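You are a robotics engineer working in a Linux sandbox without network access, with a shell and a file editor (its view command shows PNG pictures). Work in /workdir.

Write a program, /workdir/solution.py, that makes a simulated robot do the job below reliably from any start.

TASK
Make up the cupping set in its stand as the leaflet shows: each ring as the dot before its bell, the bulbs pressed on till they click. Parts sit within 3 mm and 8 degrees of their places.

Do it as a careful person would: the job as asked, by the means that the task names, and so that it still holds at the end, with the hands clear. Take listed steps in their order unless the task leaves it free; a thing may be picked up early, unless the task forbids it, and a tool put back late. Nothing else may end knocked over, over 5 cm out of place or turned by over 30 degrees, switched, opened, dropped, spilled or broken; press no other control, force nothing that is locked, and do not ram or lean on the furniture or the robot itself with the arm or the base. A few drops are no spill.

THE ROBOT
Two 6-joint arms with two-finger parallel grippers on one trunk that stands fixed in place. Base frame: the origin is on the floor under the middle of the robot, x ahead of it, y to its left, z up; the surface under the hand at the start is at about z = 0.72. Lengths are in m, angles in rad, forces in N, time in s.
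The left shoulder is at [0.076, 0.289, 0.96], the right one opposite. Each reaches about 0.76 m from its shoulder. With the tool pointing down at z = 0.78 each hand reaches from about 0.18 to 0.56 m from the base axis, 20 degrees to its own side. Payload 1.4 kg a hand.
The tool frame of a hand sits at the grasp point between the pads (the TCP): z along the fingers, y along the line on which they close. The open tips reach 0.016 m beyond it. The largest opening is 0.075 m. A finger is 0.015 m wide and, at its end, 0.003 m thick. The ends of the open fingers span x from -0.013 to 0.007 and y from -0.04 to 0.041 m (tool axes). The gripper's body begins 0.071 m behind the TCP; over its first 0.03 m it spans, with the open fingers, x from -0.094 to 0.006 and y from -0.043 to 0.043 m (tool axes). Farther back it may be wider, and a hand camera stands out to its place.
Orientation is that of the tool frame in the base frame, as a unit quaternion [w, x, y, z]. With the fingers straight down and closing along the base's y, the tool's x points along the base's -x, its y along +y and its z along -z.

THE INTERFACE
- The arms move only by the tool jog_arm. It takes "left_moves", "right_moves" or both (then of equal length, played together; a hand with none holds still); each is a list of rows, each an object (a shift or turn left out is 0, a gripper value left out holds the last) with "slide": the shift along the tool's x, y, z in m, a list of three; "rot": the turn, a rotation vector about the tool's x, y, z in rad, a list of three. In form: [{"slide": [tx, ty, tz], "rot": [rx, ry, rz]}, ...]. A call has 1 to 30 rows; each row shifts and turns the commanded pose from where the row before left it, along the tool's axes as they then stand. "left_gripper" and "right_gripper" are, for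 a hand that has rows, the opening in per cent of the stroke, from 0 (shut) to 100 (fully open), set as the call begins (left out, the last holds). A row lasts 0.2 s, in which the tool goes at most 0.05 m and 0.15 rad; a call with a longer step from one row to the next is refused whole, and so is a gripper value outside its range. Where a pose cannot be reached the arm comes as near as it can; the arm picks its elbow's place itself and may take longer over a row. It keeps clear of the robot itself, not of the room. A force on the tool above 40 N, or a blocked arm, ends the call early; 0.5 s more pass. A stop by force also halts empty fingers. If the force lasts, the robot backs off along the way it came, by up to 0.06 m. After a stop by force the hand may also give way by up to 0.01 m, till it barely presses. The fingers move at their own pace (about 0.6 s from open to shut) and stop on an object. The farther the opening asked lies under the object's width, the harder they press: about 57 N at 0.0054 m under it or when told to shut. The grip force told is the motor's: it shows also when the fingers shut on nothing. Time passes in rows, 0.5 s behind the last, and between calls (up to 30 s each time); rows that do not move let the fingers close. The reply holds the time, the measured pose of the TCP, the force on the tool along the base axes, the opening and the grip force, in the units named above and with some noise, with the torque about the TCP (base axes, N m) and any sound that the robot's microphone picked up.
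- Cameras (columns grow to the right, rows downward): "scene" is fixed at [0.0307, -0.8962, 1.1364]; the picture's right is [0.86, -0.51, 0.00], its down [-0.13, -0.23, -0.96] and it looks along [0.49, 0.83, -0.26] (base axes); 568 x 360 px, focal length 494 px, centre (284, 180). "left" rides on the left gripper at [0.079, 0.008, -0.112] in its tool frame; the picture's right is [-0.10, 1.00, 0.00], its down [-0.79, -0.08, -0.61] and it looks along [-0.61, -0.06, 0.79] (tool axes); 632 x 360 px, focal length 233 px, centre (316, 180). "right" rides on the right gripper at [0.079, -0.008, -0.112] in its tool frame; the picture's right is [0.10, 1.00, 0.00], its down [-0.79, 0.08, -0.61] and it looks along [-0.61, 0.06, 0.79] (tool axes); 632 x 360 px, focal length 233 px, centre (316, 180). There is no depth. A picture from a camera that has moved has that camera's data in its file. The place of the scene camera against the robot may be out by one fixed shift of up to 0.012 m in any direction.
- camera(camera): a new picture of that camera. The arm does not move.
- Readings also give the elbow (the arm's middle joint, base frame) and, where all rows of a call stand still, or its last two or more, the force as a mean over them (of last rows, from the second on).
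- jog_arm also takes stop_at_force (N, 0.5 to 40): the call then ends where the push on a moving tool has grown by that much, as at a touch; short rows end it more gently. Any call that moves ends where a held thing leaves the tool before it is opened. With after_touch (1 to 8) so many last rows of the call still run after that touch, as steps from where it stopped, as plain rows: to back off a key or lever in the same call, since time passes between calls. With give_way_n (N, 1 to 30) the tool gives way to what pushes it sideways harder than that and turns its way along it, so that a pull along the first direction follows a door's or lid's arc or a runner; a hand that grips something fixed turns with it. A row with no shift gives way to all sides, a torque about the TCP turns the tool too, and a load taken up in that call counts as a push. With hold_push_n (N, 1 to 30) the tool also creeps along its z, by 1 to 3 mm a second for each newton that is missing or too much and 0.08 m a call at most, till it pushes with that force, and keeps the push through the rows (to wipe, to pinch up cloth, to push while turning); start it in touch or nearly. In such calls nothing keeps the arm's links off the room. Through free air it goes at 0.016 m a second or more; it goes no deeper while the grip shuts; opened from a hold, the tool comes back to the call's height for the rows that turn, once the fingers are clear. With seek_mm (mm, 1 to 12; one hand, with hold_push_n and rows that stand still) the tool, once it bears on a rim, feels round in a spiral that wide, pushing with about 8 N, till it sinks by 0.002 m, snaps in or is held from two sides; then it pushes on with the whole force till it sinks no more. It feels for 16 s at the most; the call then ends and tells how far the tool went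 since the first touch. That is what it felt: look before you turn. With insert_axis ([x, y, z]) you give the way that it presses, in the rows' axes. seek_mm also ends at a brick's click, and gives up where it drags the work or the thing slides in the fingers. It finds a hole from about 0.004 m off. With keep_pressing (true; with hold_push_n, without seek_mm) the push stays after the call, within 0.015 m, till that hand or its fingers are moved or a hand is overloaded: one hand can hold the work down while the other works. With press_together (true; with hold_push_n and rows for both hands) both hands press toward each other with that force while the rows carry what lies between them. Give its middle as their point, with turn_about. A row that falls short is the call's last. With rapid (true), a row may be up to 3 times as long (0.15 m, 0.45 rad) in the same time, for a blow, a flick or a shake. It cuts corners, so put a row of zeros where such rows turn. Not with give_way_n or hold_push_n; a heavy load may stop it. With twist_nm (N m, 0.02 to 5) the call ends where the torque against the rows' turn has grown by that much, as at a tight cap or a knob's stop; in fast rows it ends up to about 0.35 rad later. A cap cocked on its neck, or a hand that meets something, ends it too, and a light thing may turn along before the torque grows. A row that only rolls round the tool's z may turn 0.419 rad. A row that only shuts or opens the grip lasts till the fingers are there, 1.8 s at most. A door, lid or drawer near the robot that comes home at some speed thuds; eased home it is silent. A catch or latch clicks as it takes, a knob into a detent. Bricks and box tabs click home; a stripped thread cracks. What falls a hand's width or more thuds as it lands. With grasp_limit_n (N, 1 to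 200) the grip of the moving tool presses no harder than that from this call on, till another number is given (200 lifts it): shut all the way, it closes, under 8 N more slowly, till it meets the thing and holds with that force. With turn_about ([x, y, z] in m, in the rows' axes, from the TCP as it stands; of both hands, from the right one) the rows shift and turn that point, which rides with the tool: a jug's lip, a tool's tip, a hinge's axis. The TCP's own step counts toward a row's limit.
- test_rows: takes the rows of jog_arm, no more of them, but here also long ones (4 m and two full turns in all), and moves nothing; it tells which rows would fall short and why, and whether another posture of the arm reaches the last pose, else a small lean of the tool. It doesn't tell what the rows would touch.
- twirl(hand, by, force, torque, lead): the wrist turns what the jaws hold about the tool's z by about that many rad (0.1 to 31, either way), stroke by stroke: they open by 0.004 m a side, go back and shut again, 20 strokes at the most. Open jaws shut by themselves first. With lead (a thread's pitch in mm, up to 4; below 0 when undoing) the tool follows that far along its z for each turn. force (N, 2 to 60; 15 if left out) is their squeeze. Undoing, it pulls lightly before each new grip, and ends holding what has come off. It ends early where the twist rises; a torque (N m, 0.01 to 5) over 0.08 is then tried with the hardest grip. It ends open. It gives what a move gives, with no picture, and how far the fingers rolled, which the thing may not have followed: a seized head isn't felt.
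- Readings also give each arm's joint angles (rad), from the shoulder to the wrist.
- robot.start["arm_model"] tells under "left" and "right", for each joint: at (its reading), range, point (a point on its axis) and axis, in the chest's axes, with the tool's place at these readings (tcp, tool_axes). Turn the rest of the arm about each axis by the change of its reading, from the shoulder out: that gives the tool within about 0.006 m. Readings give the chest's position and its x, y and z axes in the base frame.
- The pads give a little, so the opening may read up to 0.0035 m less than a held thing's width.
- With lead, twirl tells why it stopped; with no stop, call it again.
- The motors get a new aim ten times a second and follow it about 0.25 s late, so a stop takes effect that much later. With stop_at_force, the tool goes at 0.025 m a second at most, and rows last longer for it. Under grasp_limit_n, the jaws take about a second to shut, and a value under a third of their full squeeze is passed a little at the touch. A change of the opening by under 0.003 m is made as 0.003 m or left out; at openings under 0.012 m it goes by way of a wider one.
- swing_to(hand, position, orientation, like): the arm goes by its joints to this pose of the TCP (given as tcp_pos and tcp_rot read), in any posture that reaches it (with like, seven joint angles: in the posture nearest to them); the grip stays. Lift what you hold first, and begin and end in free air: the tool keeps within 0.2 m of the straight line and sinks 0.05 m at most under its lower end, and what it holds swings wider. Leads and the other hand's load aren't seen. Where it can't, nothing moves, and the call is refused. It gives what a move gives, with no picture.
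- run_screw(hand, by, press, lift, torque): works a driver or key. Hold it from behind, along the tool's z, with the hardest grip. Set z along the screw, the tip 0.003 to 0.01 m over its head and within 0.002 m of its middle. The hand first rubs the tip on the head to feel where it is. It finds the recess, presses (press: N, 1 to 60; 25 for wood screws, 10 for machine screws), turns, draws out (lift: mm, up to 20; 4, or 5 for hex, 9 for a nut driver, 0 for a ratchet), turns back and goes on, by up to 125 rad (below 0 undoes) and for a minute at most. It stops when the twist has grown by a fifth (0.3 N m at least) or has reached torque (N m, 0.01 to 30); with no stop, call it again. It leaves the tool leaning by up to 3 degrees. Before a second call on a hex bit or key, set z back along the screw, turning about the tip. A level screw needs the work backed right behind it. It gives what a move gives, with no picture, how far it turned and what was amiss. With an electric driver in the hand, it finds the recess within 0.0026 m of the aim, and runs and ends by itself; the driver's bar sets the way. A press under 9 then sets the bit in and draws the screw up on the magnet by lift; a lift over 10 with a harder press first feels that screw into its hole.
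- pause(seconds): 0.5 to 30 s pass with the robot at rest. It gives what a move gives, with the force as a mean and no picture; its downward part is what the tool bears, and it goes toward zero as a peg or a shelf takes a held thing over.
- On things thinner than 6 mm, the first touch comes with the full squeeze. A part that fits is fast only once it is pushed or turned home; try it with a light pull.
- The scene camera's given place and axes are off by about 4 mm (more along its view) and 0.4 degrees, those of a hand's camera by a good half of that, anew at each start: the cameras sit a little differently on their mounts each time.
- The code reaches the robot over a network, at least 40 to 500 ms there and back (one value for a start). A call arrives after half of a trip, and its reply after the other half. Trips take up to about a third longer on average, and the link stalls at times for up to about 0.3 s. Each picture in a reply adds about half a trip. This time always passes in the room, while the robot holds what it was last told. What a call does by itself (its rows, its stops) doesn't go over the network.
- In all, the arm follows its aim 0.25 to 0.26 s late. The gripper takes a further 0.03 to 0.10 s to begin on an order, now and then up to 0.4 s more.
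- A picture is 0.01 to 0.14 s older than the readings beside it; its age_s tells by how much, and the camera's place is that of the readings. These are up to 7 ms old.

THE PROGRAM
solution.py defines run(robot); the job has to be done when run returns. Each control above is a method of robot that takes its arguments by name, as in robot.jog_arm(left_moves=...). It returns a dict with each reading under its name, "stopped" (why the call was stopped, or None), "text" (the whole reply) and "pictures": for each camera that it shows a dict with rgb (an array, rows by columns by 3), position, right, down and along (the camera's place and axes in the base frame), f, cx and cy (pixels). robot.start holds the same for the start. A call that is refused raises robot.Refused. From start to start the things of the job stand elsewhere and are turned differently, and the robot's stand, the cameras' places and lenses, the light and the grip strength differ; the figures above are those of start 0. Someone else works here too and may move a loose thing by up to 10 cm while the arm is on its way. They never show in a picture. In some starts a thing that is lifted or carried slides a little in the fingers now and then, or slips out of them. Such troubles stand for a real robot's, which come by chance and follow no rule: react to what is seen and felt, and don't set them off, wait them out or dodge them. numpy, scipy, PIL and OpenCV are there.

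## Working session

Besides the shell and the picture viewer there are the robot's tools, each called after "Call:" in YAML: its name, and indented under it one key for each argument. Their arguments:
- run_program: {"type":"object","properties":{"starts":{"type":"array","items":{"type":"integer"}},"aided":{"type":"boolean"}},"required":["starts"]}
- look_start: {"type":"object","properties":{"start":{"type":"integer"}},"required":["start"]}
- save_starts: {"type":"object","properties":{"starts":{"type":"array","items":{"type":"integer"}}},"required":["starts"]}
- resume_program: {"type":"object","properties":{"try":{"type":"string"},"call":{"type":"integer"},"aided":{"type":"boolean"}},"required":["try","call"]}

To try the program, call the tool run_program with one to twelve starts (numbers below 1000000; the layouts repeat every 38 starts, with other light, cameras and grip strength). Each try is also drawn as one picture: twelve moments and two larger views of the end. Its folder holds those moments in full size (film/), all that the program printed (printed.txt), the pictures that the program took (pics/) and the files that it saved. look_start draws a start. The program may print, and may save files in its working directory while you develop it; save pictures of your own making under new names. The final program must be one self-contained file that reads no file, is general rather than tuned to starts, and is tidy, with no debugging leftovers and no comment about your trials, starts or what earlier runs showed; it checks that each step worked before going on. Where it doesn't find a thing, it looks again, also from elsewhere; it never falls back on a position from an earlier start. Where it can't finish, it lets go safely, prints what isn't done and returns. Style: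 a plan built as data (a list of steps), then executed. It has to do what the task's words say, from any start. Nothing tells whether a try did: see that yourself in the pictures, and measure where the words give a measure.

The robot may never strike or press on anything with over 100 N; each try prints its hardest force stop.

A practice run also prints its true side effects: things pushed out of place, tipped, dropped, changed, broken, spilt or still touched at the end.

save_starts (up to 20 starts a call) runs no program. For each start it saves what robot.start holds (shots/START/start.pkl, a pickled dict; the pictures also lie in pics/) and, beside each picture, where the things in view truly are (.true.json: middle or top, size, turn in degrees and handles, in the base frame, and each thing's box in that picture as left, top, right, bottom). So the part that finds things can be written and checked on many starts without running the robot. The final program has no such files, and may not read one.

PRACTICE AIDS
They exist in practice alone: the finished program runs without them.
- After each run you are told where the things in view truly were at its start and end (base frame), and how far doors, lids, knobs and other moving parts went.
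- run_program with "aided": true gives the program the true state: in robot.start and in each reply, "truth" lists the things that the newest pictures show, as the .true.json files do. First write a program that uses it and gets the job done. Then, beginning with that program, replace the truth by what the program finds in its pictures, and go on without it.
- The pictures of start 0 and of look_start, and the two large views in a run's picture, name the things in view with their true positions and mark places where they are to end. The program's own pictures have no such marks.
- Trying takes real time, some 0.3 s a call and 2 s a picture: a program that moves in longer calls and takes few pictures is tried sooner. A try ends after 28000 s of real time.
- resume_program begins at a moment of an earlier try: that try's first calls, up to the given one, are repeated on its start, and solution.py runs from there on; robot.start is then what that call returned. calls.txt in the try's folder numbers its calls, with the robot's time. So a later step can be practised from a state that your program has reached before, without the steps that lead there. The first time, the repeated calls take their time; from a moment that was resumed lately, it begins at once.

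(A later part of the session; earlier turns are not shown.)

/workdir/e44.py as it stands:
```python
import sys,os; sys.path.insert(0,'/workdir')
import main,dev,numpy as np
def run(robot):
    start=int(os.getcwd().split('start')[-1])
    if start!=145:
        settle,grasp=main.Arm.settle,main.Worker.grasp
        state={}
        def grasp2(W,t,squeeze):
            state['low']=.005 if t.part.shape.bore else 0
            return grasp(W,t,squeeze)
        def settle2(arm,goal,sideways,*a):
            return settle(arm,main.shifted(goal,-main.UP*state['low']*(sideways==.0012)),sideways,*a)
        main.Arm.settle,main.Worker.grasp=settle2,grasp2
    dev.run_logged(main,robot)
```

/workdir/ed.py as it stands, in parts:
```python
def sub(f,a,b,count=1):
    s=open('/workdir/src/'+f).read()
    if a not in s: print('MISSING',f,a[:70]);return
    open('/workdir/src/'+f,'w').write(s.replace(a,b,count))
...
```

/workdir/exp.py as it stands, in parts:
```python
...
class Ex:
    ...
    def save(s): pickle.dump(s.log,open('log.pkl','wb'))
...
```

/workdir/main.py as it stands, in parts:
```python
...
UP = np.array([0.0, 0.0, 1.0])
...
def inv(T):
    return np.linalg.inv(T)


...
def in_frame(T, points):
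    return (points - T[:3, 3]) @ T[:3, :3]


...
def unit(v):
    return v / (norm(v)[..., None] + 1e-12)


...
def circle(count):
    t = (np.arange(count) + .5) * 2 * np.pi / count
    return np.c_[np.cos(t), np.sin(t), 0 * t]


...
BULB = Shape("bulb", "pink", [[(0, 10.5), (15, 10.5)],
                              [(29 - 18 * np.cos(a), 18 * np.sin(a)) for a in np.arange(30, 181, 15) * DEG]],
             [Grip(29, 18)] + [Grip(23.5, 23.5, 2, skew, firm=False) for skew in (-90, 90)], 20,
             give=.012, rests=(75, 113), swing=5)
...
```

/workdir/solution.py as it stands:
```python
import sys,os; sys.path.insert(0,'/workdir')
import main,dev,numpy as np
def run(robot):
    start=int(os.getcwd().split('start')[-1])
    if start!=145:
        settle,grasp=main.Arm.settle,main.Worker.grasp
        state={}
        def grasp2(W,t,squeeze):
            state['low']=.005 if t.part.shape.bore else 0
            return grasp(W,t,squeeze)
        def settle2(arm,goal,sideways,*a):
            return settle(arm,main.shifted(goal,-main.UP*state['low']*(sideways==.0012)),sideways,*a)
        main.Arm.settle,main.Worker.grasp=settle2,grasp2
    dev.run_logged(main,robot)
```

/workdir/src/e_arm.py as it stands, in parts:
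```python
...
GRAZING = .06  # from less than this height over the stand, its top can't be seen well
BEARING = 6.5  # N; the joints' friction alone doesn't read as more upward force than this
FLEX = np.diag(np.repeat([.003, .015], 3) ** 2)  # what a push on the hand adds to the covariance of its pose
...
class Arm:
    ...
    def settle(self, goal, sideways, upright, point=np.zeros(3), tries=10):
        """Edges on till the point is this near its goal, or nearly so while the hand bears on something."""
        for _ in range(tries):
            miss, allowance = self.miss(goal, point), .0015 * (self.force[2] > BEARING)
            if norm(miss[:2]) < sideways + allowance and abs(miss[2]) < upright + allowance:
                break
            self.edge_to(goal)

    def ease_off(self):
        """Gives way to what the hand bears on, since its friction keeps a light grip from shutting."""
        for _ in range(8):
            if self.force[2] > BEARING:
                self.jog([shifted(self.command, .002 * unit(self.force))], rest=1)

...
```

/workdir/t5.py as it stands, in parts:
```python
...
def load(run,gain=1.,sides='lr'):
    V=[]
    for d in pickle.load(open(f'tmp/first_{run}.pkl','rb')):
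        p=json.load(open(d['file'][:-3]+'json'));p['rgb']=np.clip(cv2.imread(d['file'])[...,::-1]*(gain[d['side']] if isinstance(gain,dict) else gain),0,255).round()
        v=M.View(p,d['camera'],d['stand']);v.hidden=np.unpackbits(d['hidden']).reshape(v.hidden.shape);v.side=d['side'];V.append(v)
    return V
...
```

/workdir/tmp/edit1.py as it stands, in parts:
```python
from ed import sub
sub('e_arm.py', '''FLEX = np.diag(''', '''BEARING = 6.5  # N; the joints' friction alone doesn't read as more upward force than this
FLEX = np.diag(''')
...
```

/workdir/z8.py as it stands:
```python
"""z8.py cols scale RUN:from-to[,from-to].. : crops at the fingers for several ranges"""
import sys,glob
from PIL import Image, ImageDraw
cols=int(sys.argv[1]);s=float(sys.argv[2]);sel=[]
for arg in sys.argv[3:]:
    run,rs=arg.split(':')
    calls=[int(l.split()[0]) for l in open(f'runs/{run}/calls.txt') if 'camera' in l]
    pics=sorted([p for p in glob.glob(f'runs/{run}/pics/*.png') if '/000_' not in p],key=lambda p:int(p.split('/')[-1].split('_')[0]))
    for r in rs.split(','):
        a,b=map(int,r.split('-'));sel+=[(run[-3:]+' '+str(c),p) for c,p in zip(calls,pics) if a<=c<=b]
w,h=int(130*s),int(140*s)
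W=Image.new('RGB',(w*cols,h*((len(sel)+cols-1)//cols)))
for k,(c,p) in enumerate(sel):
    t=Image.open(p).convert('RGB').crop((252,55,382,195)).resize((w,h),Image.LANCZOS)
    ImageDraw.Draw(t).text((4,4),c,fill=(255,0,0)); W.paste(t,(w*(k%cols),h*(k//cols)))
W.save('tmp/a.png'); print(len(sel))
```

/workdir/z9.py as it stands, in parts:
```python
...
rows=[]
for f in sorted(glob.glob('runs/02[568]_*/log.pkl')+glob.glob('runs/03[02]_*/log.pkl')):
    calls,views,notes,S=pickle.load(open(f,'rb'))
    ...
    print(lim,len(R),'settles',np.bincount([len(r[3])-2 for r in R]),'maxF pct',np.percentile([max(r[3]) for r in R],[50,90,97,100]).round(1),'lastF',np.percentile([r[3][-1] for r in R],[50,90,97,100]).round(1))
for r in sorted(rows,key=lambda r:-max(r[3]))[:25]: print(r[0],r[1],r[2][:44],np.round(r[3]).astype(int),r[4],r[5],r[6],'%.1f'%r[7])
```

```bash
cd /workdir && cp final_037.py solution.py && sed -e "s#glob.glob('runs/02\[568\]_\*/log.pkl')+glob.glob('runs/03\[02\]_\*/log.pkl')#glob.glob('runs/'+sys.argv[1]+'_*/log.pkl')#" -e "s#for r in sorted(rows,key=lambda r:-max(r\[3\]))\[:25\]#for r in [r for r in rows if r[8]==5 or max(r[3])>6]#" z9.py > z10.py && python z10.py 039 && grep -n -B12 -A1 "SETBACK" runs/039_start73/out.txt | cut -c1-170 | grep -v stock | head -50
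```

```text
80
5 17 settles [0 1 2 0 1 0 0 1 0 0 4 2 3 1 0 1 1] maxF pct [ 9.4 18.3 27.3 29.9] lastF [5.7 6.4 6.5 6.5]
20 18 settles [ 0 13  2  1  2] maxF pct [1.9 2.9 3.1 3.4] lastF [0.7 2.5 2.8 3.1]
35 23 settles [ 1 14  5  1  1  0  0  0  0  0  1] maxF pct [1.7 3.4 4.1 4.4] lastF [0.7 2.8 3.3 3.4]
45 16 settles [0 9 4 3] maxF pct [1.4 2.  2.4 2.7] lastF [0.4 1.8 2.  2.1]
50 6 settles [0 3 2 1] maxF pct [2.  3.  3.1 3.2] lastF [1.1 2.  2.2 2.3]
039_start112 272  yellow ring left grip 5 16/30 10/-30 to [-2 [ 2  2  6  9 12 12 12 12 12 13 12 12 10  9  6] 7.6 0.0229 None 2.6
039_start112 372  green ring left grip 5 0/-34 0/-33 to [-22. [1 1 3 3 4 5 6 5 4 5 5 4] 5.4 0.0229  [-0.7  1.1  0.3] 2.8
039_start112 419  blue ring right grip 5 0/37 0/-33 to [-22.  [ 2  2  8  6  9 10 11 14 13 14 12  9  7  6] 5.7 0.0232 None 3.0
039_start112 462  purple ring right grip 5 0/51 0/-32 to [-22 [ 1  1  8  9 11 13 13 10  6] 5.8 0.0229 None 2.6
039_start113 332  yellow ring left grip 5 0/4 0/-34 to [-22.  [2 2 4 4 6 8 9 8 8 8 7 8 8 6] 6.7 0.0229 None 2.6
039_start113 386  green ring left grip 5 49/-37 25/-20 to [-2 [1 1 3 2 1 4 3 4 4 2 4 5] 2.6 0.0244  [-1.3  0.   1.6] 2.7
039_start113 441  purple ring right grip 5 16/1 10/-33 to [-2 [2 1 2 4 6 7 8 7 7 8 7 7 6] 4.7 0.0229 None 2.6
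039_start113 491  blue ring right grip 7 25/21 25/-35 to [-22 [ 0  2  6  5  6 10 11 12 13 13 13 13 11 10  9  7  5] 4.4 0.0242 None 2.6
039_start145 321  yellow ring left grip 5 0/21 0/-39 to [-22. [1 1 1] 1.3 0.0238  [ 0.6 -0.5 -0.1] 2.7
039_start145 390  green ring left grip 7 20/-11 20/-33 to [-2 [1 2 2 0] 2.6 0.0235  [-0.4  0.3 -0.8] 2.7
039_start145 428  purple ring right grip 7 20/-29 20/-36 to [ [1 0 2 2] 2.0 0.0241  [ 0.7  0.7 -0.9] 2.7
039_start145 463  blue ring right grip 7 30/58 30/-32 to [-22 [ 2  2  6  6 10  6] 5.2 0.0241 None 2.8
039_start73 327  yellow ring left grip 5 0/5 0/-33 to [-22.  [-1  1  5  9  8  9  8  8  8  9  8  8  7  6] 6.7 0.0238 None 2.7
039_start73 375  green ring right grip 7 5/-10 5/-35 to [-22 [1 0 3 2 4 4 5 5 4 4 6 6] 4.9 0.0242  [0.3 0.4 2.7] 2.5
039_start73 422  blue ring right grip 5 0/55 0/-35 to [-22.  [ 3  1  7  8 13 17 21 24 19 16 12  9  6] 6.4 0.0286 None 6.6
039_start73 543  purple ring right grip 5 0/33 0/-34 to [-22 [ 1  2  6  6  6  8  8 10  9  8  7  5] 3.2 0.0246 None 2.5
039_start73 595  blue ring right grip 5 0/62 0/-32 to [-22.  [ 3  1 10 12 17 24 28 29 30 30 30 29 23 21 16 12  8  6] 6.3 0.0246 None 2.5
179-382 648s   stand now [-3.2 -1.7] 1.2
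180-382 648s held green ring at [-27.6  47.1 125.7] t0 err [-1.6  0.1  1.7] true t1 0/0 0.54 0.6 hand [-0.  -0.  11.1] [  4.9   0.1 -57.1]
181-386 651s held green ring at [-25.3  44.1  93.3] t0 err [-1.3  0.1  2.3] true t0 0/0 0.49 0.6 hand [-0.  -0.  11.1] [  4.9   0.1 -57.1]
182-397 664s   drift [-0.4 -0.3 -0. ]
183-397 664s   bears [ 0.9  0.7 -0.3]
184-402 670s placed green ring at [-26.5  43.9  69.9] t1 err [-0.5 -1.1  1.9] true t0 60/60 0.54 1.0 
185-402 670s ===== blue ring right grip 5 0/55 0/-35 to [-22. -21.] cost 2.7 cpu 82
186-405 682s refit blue ring at [-246.8 -230.2    5. ] t0 err [ 1.2 -1.2  0. ] true t0 77/100 0.77 1.0 
187-408 688s refit blue ring at [-247.  -229.5    5. ] t0 err [ 1.  -0.5  0. ] true t0 80/100 0.77 1.0 
188-411 691s refit blue ring at [-246.6 -229.5    5. ] t0 err [ 1.4 -0.5  0. ] true t0 82/100 0.76 1.0 
189-417 698s at [ 1.5 -0.1  2. ]
190-423 710s shut 0.0286 0.0246 2.8 [-0.1 -0.8 15.5] [  0.    0.1 -57.3]
191:423 710s SETBACK the fingers missed the blue ring
192-427 720s   stand now [-3.7 -1.7] 0.5
--
204-452 790s placed mushroom at [ 40.8 -61.4  41.1] t0 err [-0.2 -0.4  0.1] true t0 68/68 0.77 3.0 
205-452 790s placed tiny bell at [-27.7 106.8  55.8] t1 err [ 0.3 -0.2  0.8] true t0 44/44 0.33 0.8 
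206-452 790s placed small bell at [-26.2  44.7  55.2] t0 err [-0.2 -0.3  0.2] true t0 64/64 0.65 1.3 
207-452 790s placed medium bell at [-26.1 -22.4  55. ] t0 err [-0.1 -0.4 -0. ] true t0 66/66 0.71 1.6 
208-452 790s placed large bell at [-25.3 -98.2  54.8] t0 err [-0.3 -0.2 -0.2] true t0 68/68 0.72 1.9 
209-452 790s placed yellow ring at [-27.6 107.3  69.1] t1 err [-0.6  0.3  1.1] true t1 70/70 0.73 3.6 
210-452 790s placed green ring at [-26.1  44.7  69.2] t1 err [-0.1 -0.3  1.2] true t0 63/63 0.69 4.0 
211-452 790s ===== blue ring right grip 5 0/58 0/-33 to [-22. -21.] cost 2.8 cpu 91
212-455 807s refit blue ring at [-250.8 -229.8    5. ] t0 err [ 1.2 -0.8  0. ] true t0 79/100 0.77 1.0 
213-458 814s refit blue ring at [-251.  -229.7    5. ] t0 err [ 1.  -0.7  0. ] true t0 86/100 0.76 1.0 
214-461 816s refit blue ring at [-250.7 -229.7    5. ] t0 err [ 1.3 -0.7  0. ] true t0 86/100 0.75 1.0 
215-462 818s   call stopped in row 1 (right hand): the force on the tool passed its limit at 40 N (the readings are from after the stop); the commanded pose is now the me
216:463 819s SETBACK stopped in row 1 (right hand): the force on the tool passed its limit at 40 N (the readings are from after the stop); the commanded pose is now the m
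217-476 852s   stand now [-4.  -0.9] 0.5
--
227-492 898s placed oil bottle at [39.7 69.9 59.4] t0 err [-0.3 -0.1  0.4] true t0 70/70 0.72 1.4 
228-492 898s placed mushroom at [ 40.5 -61.3  41.7] t1 err [-0.5 -0.3  0.7] true t0 64/64 0.75 3.0 
229-492 898s placed tiny bell at [-27.8 107.1  55.2] t1 err [0.2 0.1 0.2] true t0 44/44 0.36 0.9 
230-492 898s placed small bell at [-26.1  44.7  54.9] t1 err [-0.1 -0.3 -0.1] true t0 63/63 0.65 1.4 
231-492 898s placed medium bell at [-26.4 -22.6  54.7] t1 err [-0.4 -0.6 -0.3] true t0 65/65 0.68 1.6 
232-492 898s placed large bell at [-25.6 -98.2  54.9] t1 err [-0.6 -0.2 -0.1] true t0 71/71 0.73 1.9 
233-492 898s placed yellow ring at [-27.8 107.5  68.7] t1 err [-0.8  0.5  0.7] true t1 68/68 0.72 3.6 
234-492 898s placed green ring at [-26.   44.8  68.5] t0 err [ 0.  -0.2  0.5] true t0 65/65 0.70 4.0 
235-492 898s ===== purple ring right grip 5 0/24 0/-34 to [-22. -96.] cost 2.9 cpu 101
236:495 917s SETBACK the purple ring has been moved
237-501 928s   stand now [-3.6 -3.6] 0.9
```

```bash
cd /workdir && cat > tmp/edit2.py <<'EOF'
from ed import sub
sub('e_arm.py', '''BEARING = 6.5  # N; the joints' friction alone doesn't read as more upward force than this''',
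    '''FRICTION = 4  # N; in free air the joints' friction seldom reads as more upward force than this''')
sub('e_arm.py', '''        """Edges on till the point is this near its goal, or nearly so while the hand bears on something."""''',
    '''        """Edges on till the point is this near its goal; less near, the harder the hand bears on something."""''')
sub('e_arm.py', '''.0015 * (self.force[2] > BEARING)''', '''.0005 * max(0, self.force[2] - FRICTION)''')
sub('e_arm.py', '''        for _ in range(8):
            if self.force[2] > BEARING:''', '''        for _ in range(10):
            if self.force[2] > FRICTION:''')
EOF
PYTHONPATH=. python tmp/edit2.py && python build.py && python lint.py; grep -n "FRICTION\|BEARING" final.py; sed -i "s/=.005 if/=.004 if/" e44.py; cp e44.py solution.py
```

```text
unused def run
991:FRICTION = 4  # N; in free air the joints' friction seldom reads as more upward force than this
1247:            miss, allowance = self.miss(goal, point), .0005 * max(0, self.force[2] - FRICTION)
1255:            if self.force[2] > FRICTION:
```

Call:
run_program:
  starts: [145,73,111,107]
  aided: true

```text
start 145: the program ran to its end; ended at 1294 s after 738 calls; force stops 0; side effects: none; picture: runs/040_start145/film.png
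truly, at the start (base frame, m): tiny cupping bell middle [0.542, 0.23, 0.759], turned -116.0 degrees; size ring middle [0.355, 0.341, 0.725], turned 84.0 degrees; small cupping bell middle [0.602, 0.214, 0.759], turned -164.0 degrees; size ring middle [0.337, -0.09, 0.725], turned 63.0 degrees; medium cupping bell middle [0.675, 0.003, 0.759], turned 0.0 degrees; size ring middle [0.347, -0.228, 0.725], turned 84.0 degrees; large cupping bell middle [0.568, -0.221, 0.757], turned -79.0 degrees; size ring middle [0.445, 0.067, 0.733], turned -90.0 degrees; glide oil bottle middle [0.641, -0.159, 0.771], turned 148.0 degrees; jade mushroom middle [0.669, 0.152, 0.753], turned -140.0 degrees; suction bulb middle [0.341, 0.259, 0.736], turned 177.0 degrees; suction bulb middle [0.331, 0.131, 0.736], turned 172.0 degrees; suction bulb middle [0.508, -0.253, 0.736], turned -52.0 degrees; suction bulb middle [0.486, -0.154, 0.744], turned -75.0 degrees; yellow toner plug middle [0.442, -0.284, 0.726], turned 90.0 degrees; purple toner plug middle [0.442, -0.327, 0.726], turned 90.0 degrees
truly, at the end (base frame, m): tiny cupping bell middle [0.537, 0.148, 0.775], turned -124.0 degrees; size ring middle [0.538, 0.148, 0.788], turned -51.0 degrees; small cupping bell middle [0.536, 0.087, 0.775], turned -158.0 degrees; size ring middle [0.536, 0.087, 0.788], turned 87.0 degrees; medium cupping bell middle [0.537, 0.019, 0.775], turned 31.0 degrees; size ring middle [0.537, 0.019, 0.789], turned 86.0 degrees; large cupping bell middle [0.536, -0.058, 0.775], turned -41.0 degrees; size ring middle [0.535, -0.057, 0.789], turned -99.0 degrees; glide oil bottle middle [0.603, 0.109, 0.779], turned 170.0 degrees; jade mushroom middle [0.602, -0.021, 0.761], turned 176.0 degrees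; suction bulb middle [0.537, 0.019, 0.818], turned 121.0 degrees; suction bulb middle [0.536, 0.087, 0.818], turned 155.0 degrees; suction bulb middle [0.536, -0.058, 0.818], turned -135.0 degrees; suction bulb middle [0.537, 0.148, 0.818], turned -82.0 degrees; orange toner plug middle [0.442, -0.412, 0.726], turned 90.0 degrees; red toner plug middle [0.442, -0.369, 0.726], turned 90.0 degrees

start 73: the program ran to its end; ended at 1370 s after 817 calls; force stops 0; side effects: none; picture: runs/040_start73/film.png
truly, at the start (base frame, m): tiny cupping bell middle [0.462, 0.258, 0.733], turned 148.0 degrees; size ring middle [0.428, 0.212, 0.725], turned 95.0 degrees; small cupping bell middle [0.627, 0.051, 0.759], turned 80.0 degrees; size ring middle [0.368, -0.083, 0.733], turned -87.0 degrees; medium cupping bell middle [0.652, -0.239, 0.759], turned 0.0 degrees; size ring middle [0.262, -0.289, 0.725], turned 113.0 degrees; large cupping bell middle [0.478, -0.26, 0.759], turned -90.0 degrees; size ring middle [0.298, -0.118, 0.725], turned 39.0 degrees; glide oil bottle middle [0.642, -0.018, 0.771], turned -18.0 degrees; jade mushroom middle [0.651, -0.139, 0.753], turned -151.0 degrees; suction bulb middle [0.331, 0.238, 0.736], turned 34.0 degrees; suction bulb middle [0.272, 0.116, 0.736], turned -38.0 degrees; suction bulb middle [0.402, -0.205, 0.751], turned -90.0 degrees; suction bulb middle [0.468, -0.357, 0.736], turned -152.0 degrees; yellow toner plug middle [0.392, -0.384, 0.726], turned 90.0 degrees; cupping stand middle [0.51, -0.06, 0.74], turned -90.0 degrees
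truly, at the end (base frame, m): tiny cupping bell middle [0.485, 0.047, 0.775], turned 22.0 degrees; size ring middle [0.486, 0.047, 0.788], turned -156.0 degrees; small cupping bell middle [0.486, -0.014, 0.775], turned 88.0 degrees; size ring middle [0.486, -0.014, 0.788], turned 154.0 degrees; medium cupping bell middle [0.486, -0.083, 0.775], turned 9.0 degrees; size ring middle [0.486, -0.083, 0.789], turned -11.0 degrees; large cupping bell middle [0.486, -0.157, 0.775], turned -83.0 degrees; size ring middle [0.487, -0.157, 0.789], turned 54.0 degrees; glide oil bottle middle [0.551, 0.009, 0.779], turned -11.0 degrees; jade mushroom middle [0.552, -0.121, 0.761], turned -144.0 degrees; suction bulb middle [0.485, 0.047, 0.818], turned -136.0 degrees; suction bulb middle [0.486, -0.157, 0.818], turned -116.0 degrees; suction bulb middle [0.486, -0.083, 0.818], turned -83.0 degrees; suction bulb middle [0.486, -0.014, 0.818], turned -107.0 degrees; purple toner plug middle [0.392, -0.427, 0.726], turned 90.0 degrees; yellow toner plug middle [0.392, -0.384, 0.726], turned 90.0 degrees
setback: the bulb has gone down behind its bell

start 111: the program ran to its end; ended at 1165 s after 738 calls; force stops 0; side effects: none; picture: runs/040_start111/film.png
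truly, at the start (base frame, m): tiny cupping bell middle [0.462, 0.258, 0.733], turned 148.0 degrees; size ring middle [0.428, 0.212, 0.725], turned 95.0 degrees; small cupping bell middle [0.627, 0.051, 0.759], turned 80.0 degrees; size ring middle [0.368, -0.083, 0.733], turned -87.0 degrees; medium cupping bell middle [0.652, -0.239, 0.759], turned 0.0 degrees; size ring middle [0.262, -0.289, 0.725], turned 113.0 degrees; large cupping bell middle [0.478, -0.26, 0.759], turned -90.0 degrees; size ring middle [0.298, -0.118, 0.725], turned 39.0 degrees; glide oil bottle middle [0.642, -0.018, 0.771], turned -18.0 degrees; jade mushroom middle [0.651, -0.139, 0.753], turned -151.0 degrees; suction bulb middle [0.331, 0.238, 0.736], turned 34.0 degrees; suction bulb middle [0.272, 0.116, 0.736], turned -38.0 degrees; suction bulb middle [0.402, -0.205, 0.751], turned -90.0 degrees; suction bulb middle [0.468, -0.357, 0.736], turned -152.0 degrees; yellow toner plug middle [0.392, -0.384, 0.726], turned 90.0 degrees; yellow toner plug middle [0.452, -0.406, 0.726], turned 90.0 degrees
truly, at the end (base frame, m): tiny cupping bell middle [0.486, 0.047, 0.775], turned -5.0 degrees; size ring middle [0.486, 0.047, 0.788], turned 29.0 degrees; small cupping bell middle [0.486, -0.013, 0.775], turned 86.0 degrees; size ring middle [0.485, -0.013, 0.788], turned 155.0 degrees; medium cupping bell middle [0.486, -0.082, 0.775], turned 6.0 degrees; size ring middle [0.486, -0.082, 0.789], turned -13.0 degrees; large cupping bell middle [0.488, -0.155, 0.775], turned -81.0 degrees; size ring middle [0.488, -0.156, 0.789], turned -19.0 degrees; glide oil bottle middle [0.552, 0.01, 0.779], turned -11.0 degrees; jade mushroom middle [0.553, -0.12, 0.761], turned -143.0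 degrees; suction bulb middle [0.486, 0.047, 0.818], turned 86.0 degrees; suction bulb middle [0.488, -0.155, 0.818], turned -118.0 degrees; suction bulb middle [0.486, -0.082, 0.818], turned -82.0 degrees; suction bulb middle [0.486, -0.013, 0.818], turned -124.0 degrees; purple toner plug middle [0.392, -0.427, 0.726], turned 90.0 degrees; yellow toner plug middle [0.392, -0.384, 0.726], turned 90.0 degrees

start 107: the program ran to its end; ended at 1469 s after 800 calls; force stops 0; side effects: none; picture: runs/040_start107/film.png
truly, at the start (base frame, m): tiny cupping bell middle [0.542, 0.23, 0.759], turned -116.0 degrees; size ring middle [0.355, 0.341, 0.725], turned 84.0 degrees; small cupping bell middle [0.602, 0.214, 0.759], turned -164.0 degrees; size ring middle [0.337, -0.09, 0.725], turned 63.0 degrees; medium cupping bell middle [0.675, 0.003, 0.759], turned 0.0 degrees; size ring middle [0.347, -0.228, 0.725], turned 84.0 degrees; large cupping bell middle [0.568, -0.221, 0.757], turned -79.0 degrees; size ring middle [0.445, 0.067, 0.733], turned -90.0 degrees; glide oil bottle middle [0.641, -0.159, 0.771], turned 148.0 degrees; jade mushroom middle [0.669, 0.152, 0.753], turned -140.0 degrees; suction bulb middle [0.341, 0.259, 0.736], turned 177.0 degrees; suction bulb middle [0.331, 0.131, 0.736], turned 172.0 degrees; suction bulb middle [0.508, -0.253, 0.736], turned -52.0 degrees; suction bulb middle [0.486, -0.154, 0.744], turned -75.0 degrees; purple face towel middle [0.5, 0.476, 0.743], its own corners [[0.428, 0.554, 0.728], [0.422, 0.397, 0.739], [0.564, 0.405, 0.753], [0.516, 0.532, 0.763]], 29% lying open; white towel dish middle [0.5, 0.475, 0.74], turned -90.0 degrees
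truly, at the end (base frame, m): tiny cupping bell middle [0.537, 0.147, 0.775], turned -126.0 degrees; size ring middle [0.537, 0.147, 0.788], turned 166.0 degrees; small cupping bell middle [0.536, 0.085, 0.775], turned -156.0 degrees; size ring middle [0.536, 0.086, 0.788], turned 90.0 degrees; medium cupping bell middle [0.536, 0.018, 0.775], turned 25.0 degrees; size ring middle [0.536, 0.018, 0.789], turned 87.0 degrees; large cupping bell middle [0.538, -0.057, 0.775], turned -30.0 degrees; size ring middle [0.537, -0.057, 0.789], turned -98.0 degrees; glide oil bottle middle [0.603, 0.11, 0.779], turned 171.0 degrees; jade mushroom middle [0.603, -0.02, 0.761], turned 174.0 degrees; suction bulb middle [0.536, 0.085, 0.818], turned 126.0 degrees; suction bulb middle [0.536, 0.018, 0.818], turned 148.0 degrees; suction bulb middle [0.538, -0.057, 0.818], turned -139.0 degrees; suction bulb middle [0.537, 0.147, 0.818], turned -79.0 degrees; orange toner plug middle [0.442, -0.412, 0.726], turned 90.0 degrees; blue toner plug middle [0.442, -0.454, 0.726], turned 90.0 degrees
```

```bash
cd /workdir && cp final_037.py solution.py && python z10.py 040 && grep -n -B32 -A3 "SETBACK" runs/040_start73/out.txt | cut -c1-170 | grep -v stock | head -50
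```

```text
83
5 16 settles [0 2 4 2 1 0 0 3 0 0 0 0 1 1 1 1] maxF pct [ 7.4 10.  11.5 12.5] lastF [3.  3.8 3.9 3.9]
20 21 settles [ 0 16  1  2  1  0  1] maxF pct [1.6 3.2 3.4 3.8] lastF [1.  3.2 3.4 3.8]
35 24 settles [ 1 11  4  2  2  0  0  1  3] maxF pct [1.6 2.6 3.2 3.9] lastF [0.4 1.9 2.1 2.2]
45 16 settles [0 4 5 1 0 4 0 1 1] maxF pct [1.  1.6 1.7 1.8] lastF [-0.   0.8  1.   1. ]
50 6 settles [0 6] maxF pct [2.6 3.4 3.8 4. ] lastF [2.4 3.4 3.8 4. ]
040_start107 335  yellow ring left grip 5 0/21 0/-36 to [-22. [0 1 6 9 6 3] 3.1 0.0238 None 3.0
040_start107 400  green ring left grip 7 20/-7 20/-33 to [-22 [2 0 1 4 7 8 8 8 7 7 8 9 6 6 5 3] 2.6 0.0229 None 2.9
040_start107 446  purple ring right grip 7 20/-30 20/-37 to [ [2 1 5 3 2 5 6 6 6 6 4 5 5 5 2] 3.2 0.0242 None 2.8
040_start107 485  blue ring right grip 7 30/58 30/-32 to [-22 [ 2  4 12  8  2] 1.4 0.0242 None 2.7
040_start111 305  yellow ring left grip 5 0/5 0/-35 to [-22.  [1 3 4 5 6 8 8 8 8 8 8 7 7 5 5 4 3] 2.6 0.0238 None 2.5
040_start111 351  green ring right grip 7 5/-10 5/-34 to [-22 [1 1 4 3 3 4 4 6 6 7 6 5 5 4] 4.2 0.024 None 2.6
040_start111 389  blue ring right grip 5 0/55 0/-33 to [-22.  [ 1  4 10  4] 4.4 0.0245 None 2.7
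040_start111 436  purple ring right grip 5 0/24 0/-34 to [-22 [ 1  2  5  6  7 10  8  6  4] 3.6 0.0245 None 2.7
040_start145 338  yellow ring left grip 5 0/21 0/-37 to [-22. [ 1 -2  2] 1.5 0.0238  [-0.  -0.9 -0.4] 2.8
040_start145 373  green ring left grip 7 20/-6 20/-33 to [-22 [3 0 3 0] 1.2 0.0231  [-0.3 -1.  -0.5] 2.9
040_start145 407  purple ring right grip 7 20/-29 20/-36 to [ [2 1 2] 1.3 0.0241  [-0.5 -0.5 -0.6] 2.6
040_start145 457  blue ring right grip 7 30/58 30/-32 to [-22 [2 4 7 4] 2.8 0.0241 None 2.7
040_start73 304  yellow ring left grip 5 0/5 0/-34 to [-22.  [1 1 4 5 7 8 7 5 3] 2.6 0.0238 None 2.7
040_start73 379  green ring right grip 7 5/-9 5/-35 to [-22. [1 2 2 2 3 4 4 5 3] 3.9 0.0242 None 2.7
040_start73 418  blue ring right grip 5 0/55 0/-34 to [-22.  [2 2 8 3] 0.8 0.0245 None 2.5
040_start73 460  purple ring right grip 5 0/24 0/-34 to [-22 [2 1 5 6 3] 2.6 0.0248 None 2.5
211-494 822s refit bulb at [-107.8 -145.5   31.5] t0 err [ 0.2 -0.5  0.5] true t0 89/100 0.77 1.0 
212-495 824s at [0.5 0.6 0.3]
213-496 827s shut 0.0347 0.036 16.6 [ 4.2  0.4 31.6] [ -9.7   0.  -56.5]
214-497 827s held bulb at [-107.7 -145.7   31.2] t0 err [ 0.3 -0.7  0.2] true t0 0/0 0.62 0.6 hand [ 0.2 -0.   8.5] [ -9.7   0.1 -56.5]
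215-499 829s held bulb at [-109.2 -146.    63.2] t0 err [ 0.8 -1.   0.2] true t1 0/0 0.64 0.6 hand [0.1 0.  8.4] [ -9.6   0.1 -56.5]
216-501 834s held bulb at [-23.9 -20.7 143.3] t0 err [0.1 0.3 0.3] true t0 0/0 0.65 0.6 hand [0.1 0.  8.4] [ -9.5   0.1 -56.5]
217-504 837s   ring [-0.   0.8  0.6] 27
218-504 837s held bulb at [-25.  -20.  121.2] t0 err [-0.   1.   1.2] true t0 0/0 0.65 0.6 hand [ 0.1 -0.   8.4] [ -9.5   0.3 -56.5]
219-509 842s   ring [0.2 0.6 1.2] 20
220-511 845s   ring [0.3 0.4 1.2] 15
221-513 846s   ring [0.4 0.2 1.1] 16
222-513 846s   drift [ 0.6 -0.4 -0. ]
223-513 846s   bears [ 0.5 -0.  -1.7]
224-515 848s   ring [0.4 0.2 1.1] 16
225-519 853s placed bulb at [-24.4 -21.8  99.6] t1 err [0.6 0.2 0.6] true t0 80/80 0.77 1.0 
226-519 853s ===== bulb left grip 29 5/40 70/-30 to [-22. 108.] cost 2.4 cpu 110
227-522 864s refit bulb at [-179.2  298.1   16.6] t75 err [-0.2  0.1  0.6] true t75 82/100 0.76 1.0 
228-525 868s refit bulb at [-179.   298.3   16.6] t75 err [0.  0.3 0.6] true t75 87/100 0.76 1.0 
229-528 871s refit bulb at [-178.8  297.8   16.5] t75 err [ 0.2 -0.2  0.5] true t75 85/100 0.75 0.9 
230-530 873s at [ 0.8 -0.2  1.2]
231-531 876s shut 0.0294 0.036 15.9 [-28.   -0.3  12.4] [ 53.9   0.1 -19.5]
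232-532 876s held bulb at [-179.1  297.8   16.5] t75 err [-0.1  0.8  0.5] true t76 0/0 0.52 0.4 hand [-5.9  0.   4.4] [ 53.9  -0.1 -19.5]
233-534 878s held bulb at [-179.9  298.6   50.2] t74 err [0.1 0.6 0.2] true t75 0/0 0.52 0.4 hand [-6.   0.1  4.4] [ 53.9  -0.6 -19.5]
234-536 885s held bulb at [-22.4 108.9 142.5] t2 err [0.6 0.9 2.5] true t1 0/0 0.48 0.4 hand [-5.9  0.2  4.4] [ 53.8  -2.3 -19.5]
235-539 888s   ring [-0.1 -0.7  1.2] 8
236-539 888s held bulb at [-22.  108.6 123. ] t2 err [0.  1.6 2. ] true t1 0/0 0.56 0.5 hand [-5.9  0.3  4.4] [ 53.7  -3.7 -19.5]
237-544 893s   ring [ 0.1 -0.2  0.3] 9
238-546 896s   ring [ 0.3 -0.3  0.6] 1
239-548 898s   ring [ 0.4 -0.4  0.8] 4
240-548 898s   drift [ 0.6  0.2 -0. ]
241-548 898s   bears [ 2.4 -2.3 -2.9]
242-550 900s   ring [-0.1 -0.4  0.8] 15
243:550 900s SETBACK the bulb has gone down behind its bell
244-553 904s held bulb at [-23.5 106.9 140.6] t1 err [0.5 0.9 2.6] true t2 0/0 0.55 0.5 hand [-5.9  0.2  4.5] [ 53.8  -3.1 -19.6]
245-555 910s held bulb at [-177.3  298.3   50.3] t75 err [-0.3  0.3  0.3] true t76 0/0 0.61 0.5 hand [-5.9  0.2  4.5] [ 53.8  -2.6 -19.6]
246-558 913s held bulb at [-178.7  298.4   28.8] t75 err [0.3 0.4 0.8] true t76 0/0 0.63 0.5 hand [-6.   0.   4.4] [ 53.8  -0.3 -19.6]
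```

```bash
cd /workdir && grep -n -A14 "^def neck_shows" src/*.py | cut -d- -f3- ; sed -n '535,557p' runs/037_start144/calls.txt | paste - - - - ; python z8.py 5 2 040_start73:539-553 037_start144:540-557
```

```text
src/d_hand.py:90:def neck_shows(view, P):
    """Whether nothing stands before the neck of a bulb at this pose."""
    front = unit((view.camera[:3, 3] - P[:3, 3]) * (1, 1, 0))
    patch = (.003 * circle(8) + (0, .006, BULB.profile[0, 1])) @ np.array([np.cross(UP, front), UP, front])
    return view.sample(evidence(view, BULB.look), view.project(P[:3, 3] + patch)).mean() > 0


def grain(view):
    """The strength and the direction of the edge at each pixel. Its angle is doubled, so either side may be darker."""
    if "grain" not in view.maps:
        logs = np.log(view.rgb + 15)
        x, y = (cv2.Sobel(logs, cv2.CV_32F, *order) / 8 for order in ((1, 0), (0, 1)))
        directions = np.stack([x * x - y * y, 2 * x * y], -1).sum(2)
        view.maps["grain"] = directions / ((x * x + y * y).sum(2)[..., None] + .04 ** 2)
    return view.maps["grain"]
535 889.8 s jog_arm	536 890.0 s camera	537 891.5 s jog_arm	538 892.9 s jog_arm
539 893.8 s jog_arm	540 894.0 s camera	541 895.2 s jog_arm	542 896.1 s jog_arm
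543 897.1 s jog_arm	544 898.6 s jog_arm	545 900.4 s jog_arm	546 900.6 s camera
547 902.8 s jog_arm	548 903.0 s camera	549 905.1 s jog_arm	550 905.4 s camera
551 906.9 s jog_arm	552 907.1 s camera	553 909.2 s jog_arm	554 911.0 s jog_arm
555 911.2 s camera	556 918.5 s jog_arm	557 925.2 s jog_arm	
12
```

View /workdir/tmp/a.png

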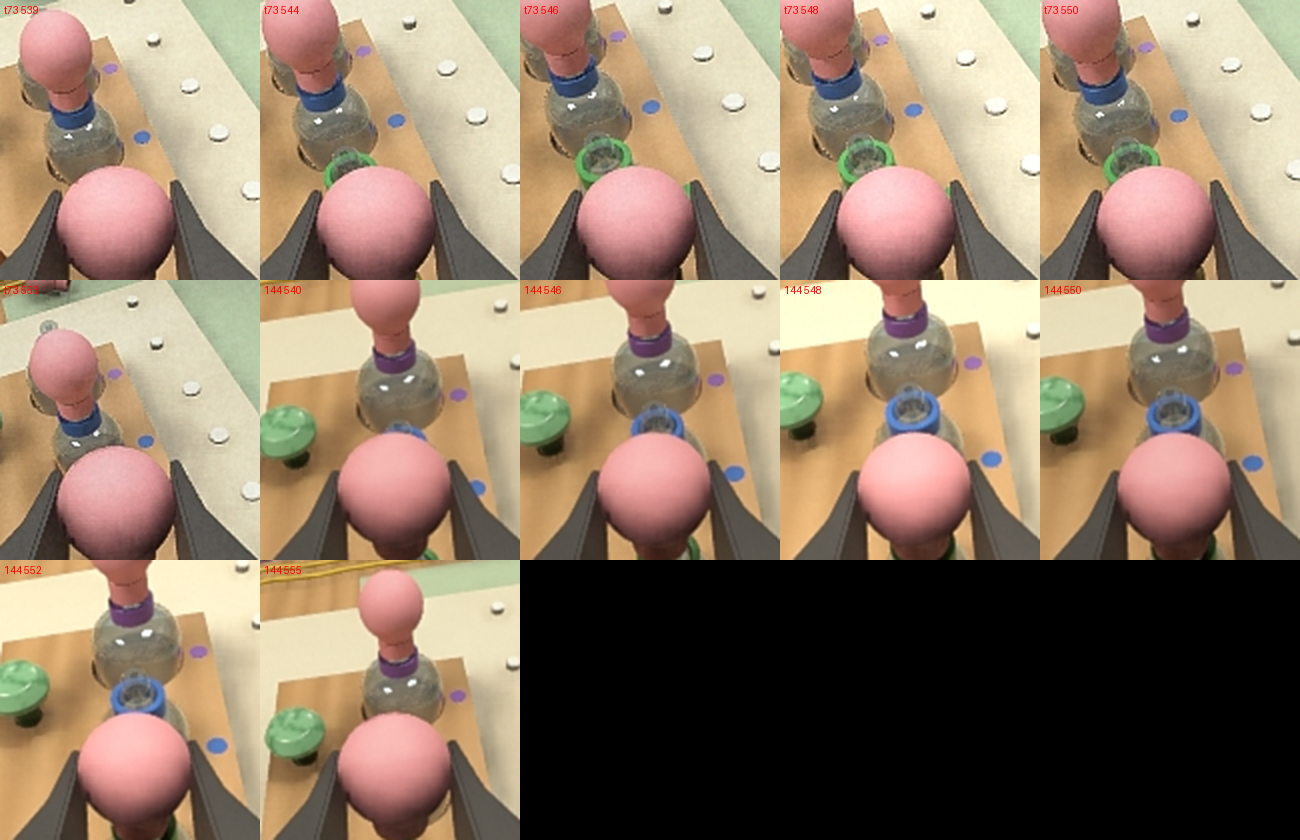

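```bash
cd /workdir && sed -e 's/crop((252,55,382,195))/crop((252,125,382,265))/' z8.py > z11.py && python z11.py 4 2.6 040_start73:548-550 037_start144:550-552 && cat > tmp/q.py <<'EOF'
import pickle,numpy as np,glob,sys
sys.path.insert(0,'.')
import main as M
from main import *
calls,views,notes,S=pickle.load(open('runs/040_start73/log.pkl','rb'))
v=[v for v in views if v['n']==550][0]
P=v['C']@inv(v['hand_eye'])@v['in_hand']
front = unit((v['C'][:3, 3] - P[:3, 3]) * (1, 1, 0))
patch = (.003 * circle(8) + (0, .006, BULB.profile[0, 1])) @ np.array([np.cross(UP, front), UP, front])
p=in_frame(v['C'],P[:3,3]+patch); px=p[:,:2]/p[:,2:]*v['f']+(316,180)
print(px.round(), 'elev',np.degrees(np.arcsin(unit(v['C'][:3,3]-P[:3,3])[2])))
print([ (t['centre'],t['tilt']) for t in v['truth'] if 'bulb' in t['name'] or 'tiny' in t['name']])
from PIL import Image,ImageDraw
im=Image.open('tmp/a.png');d=ImageDraw.Draw(im)
for x,y in (px-(252,125))*2.6+(338,0): d.ellipse((x-1,y-1,x+1,y+1),fill=(0,255,255))
im.save('tmp/a.png')
EOF
python tmp/q.py; grep -n -A28 "^def evidence" src/*.py | cut -d- -f3-; grep -n -A32 "^def sort_colours" src/*.py | cut -d- -f3-
```

```text
4
[[324. 198.]
 [321. 197.]
 [318. 198.]
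 [316. 200.]
 [316. 202.]
 [319. 202.]
 [322. 201.]
 [324. 199.]] elev 58.737823304856235
[([0.487, 0.046, 0.775], 0), ([0.486, 0.046, 0.82], 3), ([0.272, 0.116, 0.736], 75), ([0.485, -0.082, 0.819], 0), ([0.468, -0.357, 0.736], 74)]
src/c_sight.py:80:def evidence(view, look):
    if look not in view.maps:
        view.maps[look] = COLOUR_TABLES[look][view.cells]
    return view.maps[look]


def outline(shape, view, P):
    """Points on the outline of a part in a view, their pixels and the directions that cross it outwards."""
    def hull(skin):
        points = carry(P, skin)
        pixels = view.project(points)
        order = cv2.convexHull(pixels.astype(np.float32), returnPoints=False)[:, 0]
        return np.c_[skin[:, 2], points, pixels][np.r_[order, order[0]]]

    def along(corners):
        way = np.r_[0, np.cumsum(norm(np.diff(corners[:, 4:], axis=0)))]
        count = int(np.clip(way[-1] / 3, 12, 80))
        at = ((np.arange(count) + .5) * way[-1] / count + np.array([[0], [-1], [1]])) % way[-1]
        here, before, after = np.stack([np.interp(at, way, c) for c in corners.T], -1)
        return np.c_[here, unit(after[:, 4:] - before[:, 4:])[:, ::-1] * (1, -1)]

    def outside(corners, edge):
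        normals = unit(np.diff(corners[:, 4:], axis=0))[:, ::-1] * (1, -1)
        return (edge[:, 4:6] @ normals.T - np.sum(corners[1:, 4:] * normals, 1)).max(1)

    hulls, edges = [hull(skin) for skin in shape.skins], []
    for corners in hulls:
        edge = along(corners)
        for other in hulls:
src/c_sight.py:62:def sort_colours(view, white):
    """Gives the view its pixels' colour cells, and the pictures in which glass shows."""
    white = np.float32(white + 5)
    shares = (view.rgb + 5) / white
    shares = np.where(view.rgb < BURNT, shares, shares.max(2, keepdims=True))  # burnt out, it is brighter than it reads
    colours = np.log(shares) @ np.float32([(1, 0, 1 / 3), (-1, 1, 1 / 3), (0, -1, 1 / 3)])
    cells = np.round((colours - COLOUR_LOW) / COLOUR_STEP).astype(int)
    view.cells = np.ravel_multi_index(np.moveaxis(cells, -1, 0), COLOUR_CELLS, mode="clip").astype(np.int32)
    view.blueness = np.log(shares * white + 5) @ np.float32((-1.6, 0, .6))
    # Glass before wood looks pale, so pale counts as glass where nothing pale is behind.
    pale, wood = np.zeros((2,) + view.hidden.shape, np.uint8)
    view.paint(pale, level_grid(BOARD, .0099, BOARD_Z).reshape(-1, 3), 3)
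    view.paint(pale, level_grid((0, .3, -.4, .4), .02).reshape(-1, 3)[:, [0, 1, 0]] * (.447, 1, 1) + LEAFLET_FOOT, 3)
    view.paint(wood, carry(view.stand, level_grid((-.064, .065, -.132, .133), .008, STAND_Z).reshape(-1, 3)), 0)
    glass = evidence(view, "glass")
    view.maps["glass"] = np.where(pale > wood, glass, np.maximum(glass, np.minimum(evidence(view, "pale"), .5)))


def evidence(view, look):
    if look not in view.maps:
        view.maps[look] = COLOUR_TABLES[look][view.cells]
    return view.maps[look]


def outline(shape, view, P):
    """Points on the outline of a part in a view, their pixels and the directions that cross it outwards."""
    def hull(skin):
        points = carry(P, skin)
        pixels = view.project(points)
        order = cv2.convexHull(pixels.astype(np.float32), returnPoints=False)[:, 0]
        return np.c_[skin[:, 2], points, pixels][np.r_[order, order[0]]]

    def along(corners):
```

View /workdir/tmp/a.png

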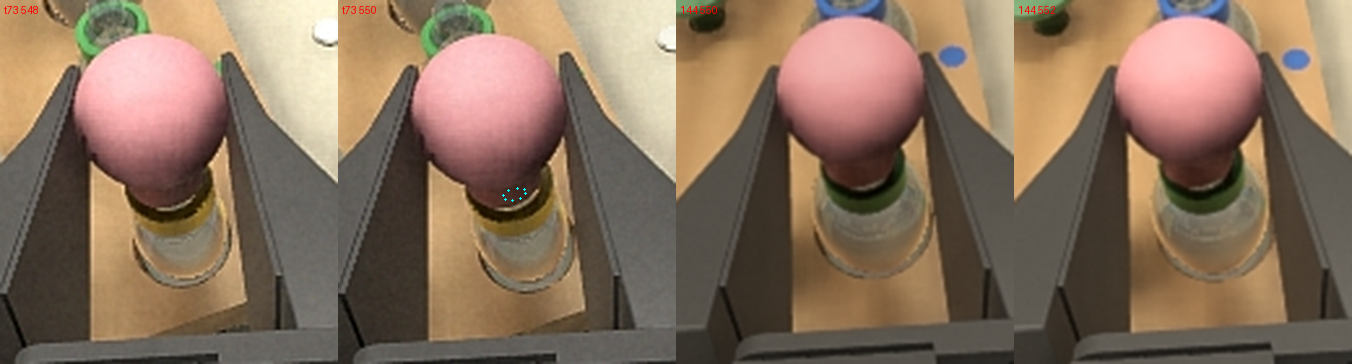

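```bash
cd /workdir && grep -l "neck" y*.py z*.py; for f in $(grep -l "neck_shows\|front" y*.py); do echo "--- $f"; cat $f; done | head -90; cat rp.py | head -50; sed -n 1,60p src/c_sight.py
```

```text
y12.py
y13.py
--- y13.py
from ed import *
sub('g_job.py','''if other_score > score + .12:''','''if other_score > score + .08 / len(views):''')
sub('f_plan.py','''    for place in seen_from:
''','''    between = point - sight[:, None] * np.arange(.06, .15, .015)[:, None]
    costs += 100 * np.maximum(0, .012 - world.thing_distance(between).min(1))
    for place in seen_from:
''')
sub('d_hand.py','''def grain(view):''','''def neck_shows(view, P):
    """Whether nothing stands before the neck of a bulb at this pose."""
    front = unit((view.camera[:3, 3] - P[:3, 3]) * (1, 1, 0))
    patch = (.003 * circle(8) + (0, .006, BULB.profile[0, 1])) @ np.array([np.cross(UP, front), UP, front])
    return view.sample(evidence(view, BULB.look), view.project(P[:3, 3] + patch)).mean() > 0


def grain(view):''')
sub('g_job.py','''        part.place, part.pose = place if place.depth else None, self.world.where(place)
''','''        if part.shape is BULB and place.depth and not (arm.clicked or neck_shows(self.look(touching=True), part.pose)):
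            raise Setback("the bulb has gone down behind its bell")
        part.place, part.pose = place if place.depth else None, self.world.where(place)
''')
"""replays the pictures of an unaided run through the calibration: replay(run, last_call) -> worker, [(call, view, side, tool)]"""
import sys,glob,json,pickle,numpy as np,cv2,main as M
np.set_printoptions(precision=1,suppress=True,linewidth=170)
class Fake:
    class Refused(Exception): pass
    start=pickle.load(open('/workdir/shots/0/start.pkl','rb'))
    def camera(s,camera): return {'pictures':{camera:s.pic},'text':''}
def pictures(run):
    calls=[int(l.split()[0]) for l in open(f'runs/{run}/calls.txt') if 'camera' in l]
    return list(zip(calls,sorted([p for p in glob.glob(f'runs/{run}/pics/*.png') if '/000_' not in p],key=lambda p:int(p.split('/')[-1].split('_')[0]))))
def replay(run,keep):
    R=Fake();W=M.Worker(R);out=[];fingers={'left':[],'right':[]}
    for c,f in pictures(run):
        if not keep(c): continue
        p=json.load(open(f[:-3]+'json'));p['rgb']=cv2.imread(f)[...,::-1].copy();R.pic=p
        side='left' if 'left' in f.split('/')[-1] else 'right';arm=W.arm=W.arms[side=='right']
        C=M.pose(M.Rotation.from_matrix(np.array([p[k] for k in('right','down','along')]).T).as_matrix(),p['position'])
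        T=M.inv(arm.home)@C@M.inv(M.MOUNTS[side]);arm.refine(M.backward(T),T)
        def dark(w):
            v=M.View(p,arm.hand_eye,np.eye(4))
            for piece in M.hand_outline(w)[1:]: v.paint(v.hidden,piece,0)
            return p['rgb'].max(2)[v.hidden>0].mean()
        arm.width=min(np.r_[np.arange(0,.075,.003),.075],key=dark)
        try: v=W.look()
        except M.Setback as e: print(c,e);continue
        if v is None: continue
        if arm.width>.07 and len(fingers[side])<3:
            fingers[side].append((v,.075))
            if len(fingers[side])==3: arm.hand_eye=M.fit_fingers(fingers[side],M.MOUNTS[side])
        v.white=arm.white;v.call=c;v.side=side;v.tool=arm.tool();v.q=arm.q;v.width=arm.width
        out.append(v)
    return W,out
# ---------------------------------------------------------------- seeing the parts

# Colours as log(red / green), log(green / blue) and log(brightness), each against the board's.
PALETTE = {
    "pale": [(0, 0, 0), (.02, .03, -.4), (0, -.03, -.15), (-.07, -.08, .25), (-.03, -.06, .1), (.03, .04, -1)],
    "mat": [(-.13, .04, -.15), (-.17, .08, -.7), (-.07, .03, -.3)],
    "wood": [(.18, .2, -.1), (.23, .3, -.6), (.1, .14, 0), (.07, .22, .1)],
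    "dark": [(-.02, -.08, -1.9)],
    "glass": [(-.09, -.06, -.3), (-.16, -.04, -.4), (-.08, -.06, -.7)],
    "pink": [(.33, -.13, -.2), (.37, -.07, -.8), (.2, -.14, .05)],
    "brown": [(.36, .27, -1.3), (.2, .1, -1.6), (.45, .4, -1.2)],
    "jade": [(-.35, .18, -.35), (-.29, .2, -1.1)],
    "yellow": [(.05, .6, -.2), (.12, .95, -.7), (.05, .55, -1), (-.05, .4, 0), (.12, .7, -1.6)],
    "green": [(-.5, .33, -.8), (-.7, .55, -1.2), (-.42, .33, -1.5)],
    "blue": [(-.42, -.52, -.7), (-.3, -.35, -1.2)],
    "purple": [(.25, -.62, -.8), (.12, -.38, -1.2)],
}
USUAL_BOARD, USUAL_WOOD_BLUE, BURNT = np.array([230, 210, 177]), 113, 251
ALIKE = {"jade": ["green"], "green": ["jade"], "brown": ["dark"]}
COLOUR_LOW, COLOUR_STEP, COLOUR_CELLS = np.array([-.8, -.8, -2.2]), np.array([.012, .012, .1]), (120, 150, 28)
LEAFLET_FOOT, LEAFLET_FACE = np.array([.172, 0, TABLE_Z]), unit(np.array([-.28, 0, .125]))


def level_grid(box, step, z=0.0):
    x, y = np.meshgrid(np.arange(box[0], box[1], step), np.arange(box[2], box[3], step), indexing="ij")
    return np.stack([x, y, 0 * x + z], -1)


def board_colour(view):
    """The board's colour, if the view tells. Where it is burnt out, the darker stand shows how bright it is."""
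    def colours_at(points):
        pixels = view.project(points)
        return view.sample(view.rgb, pixels)[view.open_at(pixels)]

    points = level_grid(BOARD, .01, BOARD_Z).reshape(-1, 3)
    board = colours_at(points[~inside(STAND, in_frame(view.stand, points), .005) & ~view.behind_stand(points)])
    wood = colours_at(carry(view.stand, level_grid(STAND, .008, STAND_Z).reshape(-1, 3)))
    unburnt = board[board.max(1) < BURNT]
    if len(unburnt) >= .35 * len(board):
        return np.median(unburnt, 0) if len(unburnt) > 150 else None
    return USUAL_BOARD * np.median(wood[:, 2]) / USUAL_WOOD_BLUE if min(len(board), len(wood)) > 150 else None


def colour_tables():
    """For each look and each cell of colours: 1 where it clearly is this look, -1 where it clearly isn't."""
    cells = np.stack(np.meshgrid(*(np.arange(n) for n in COLOUR_CELLS), indexing="ij"), -1).reshape(-1, 3)
    colours = (COLOUR_LOW + cells * COLOUR_STEP).astype(np.float32)
    distances = {look: np.minimum.reduce([norm((colours - np.float32(c)) * np.float32((1, 1, .2))) for c in samples])
                 for look, samples in PALETTE.items()}
    tables = {}
    for look in PALETTE:
        own = [look] + ALIKE.get(look, [])
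        near = np.minimum.reduce([distances[n] for n in own])
        far = np.minimum.reduce([d for n, d in distances.items() if n not in own])
        tables[look] = np.clip(2.5 * (far - near) / (far + near + .02), -1, 1)
    return tables


COLOUR_TABLES = colour_tables()
```

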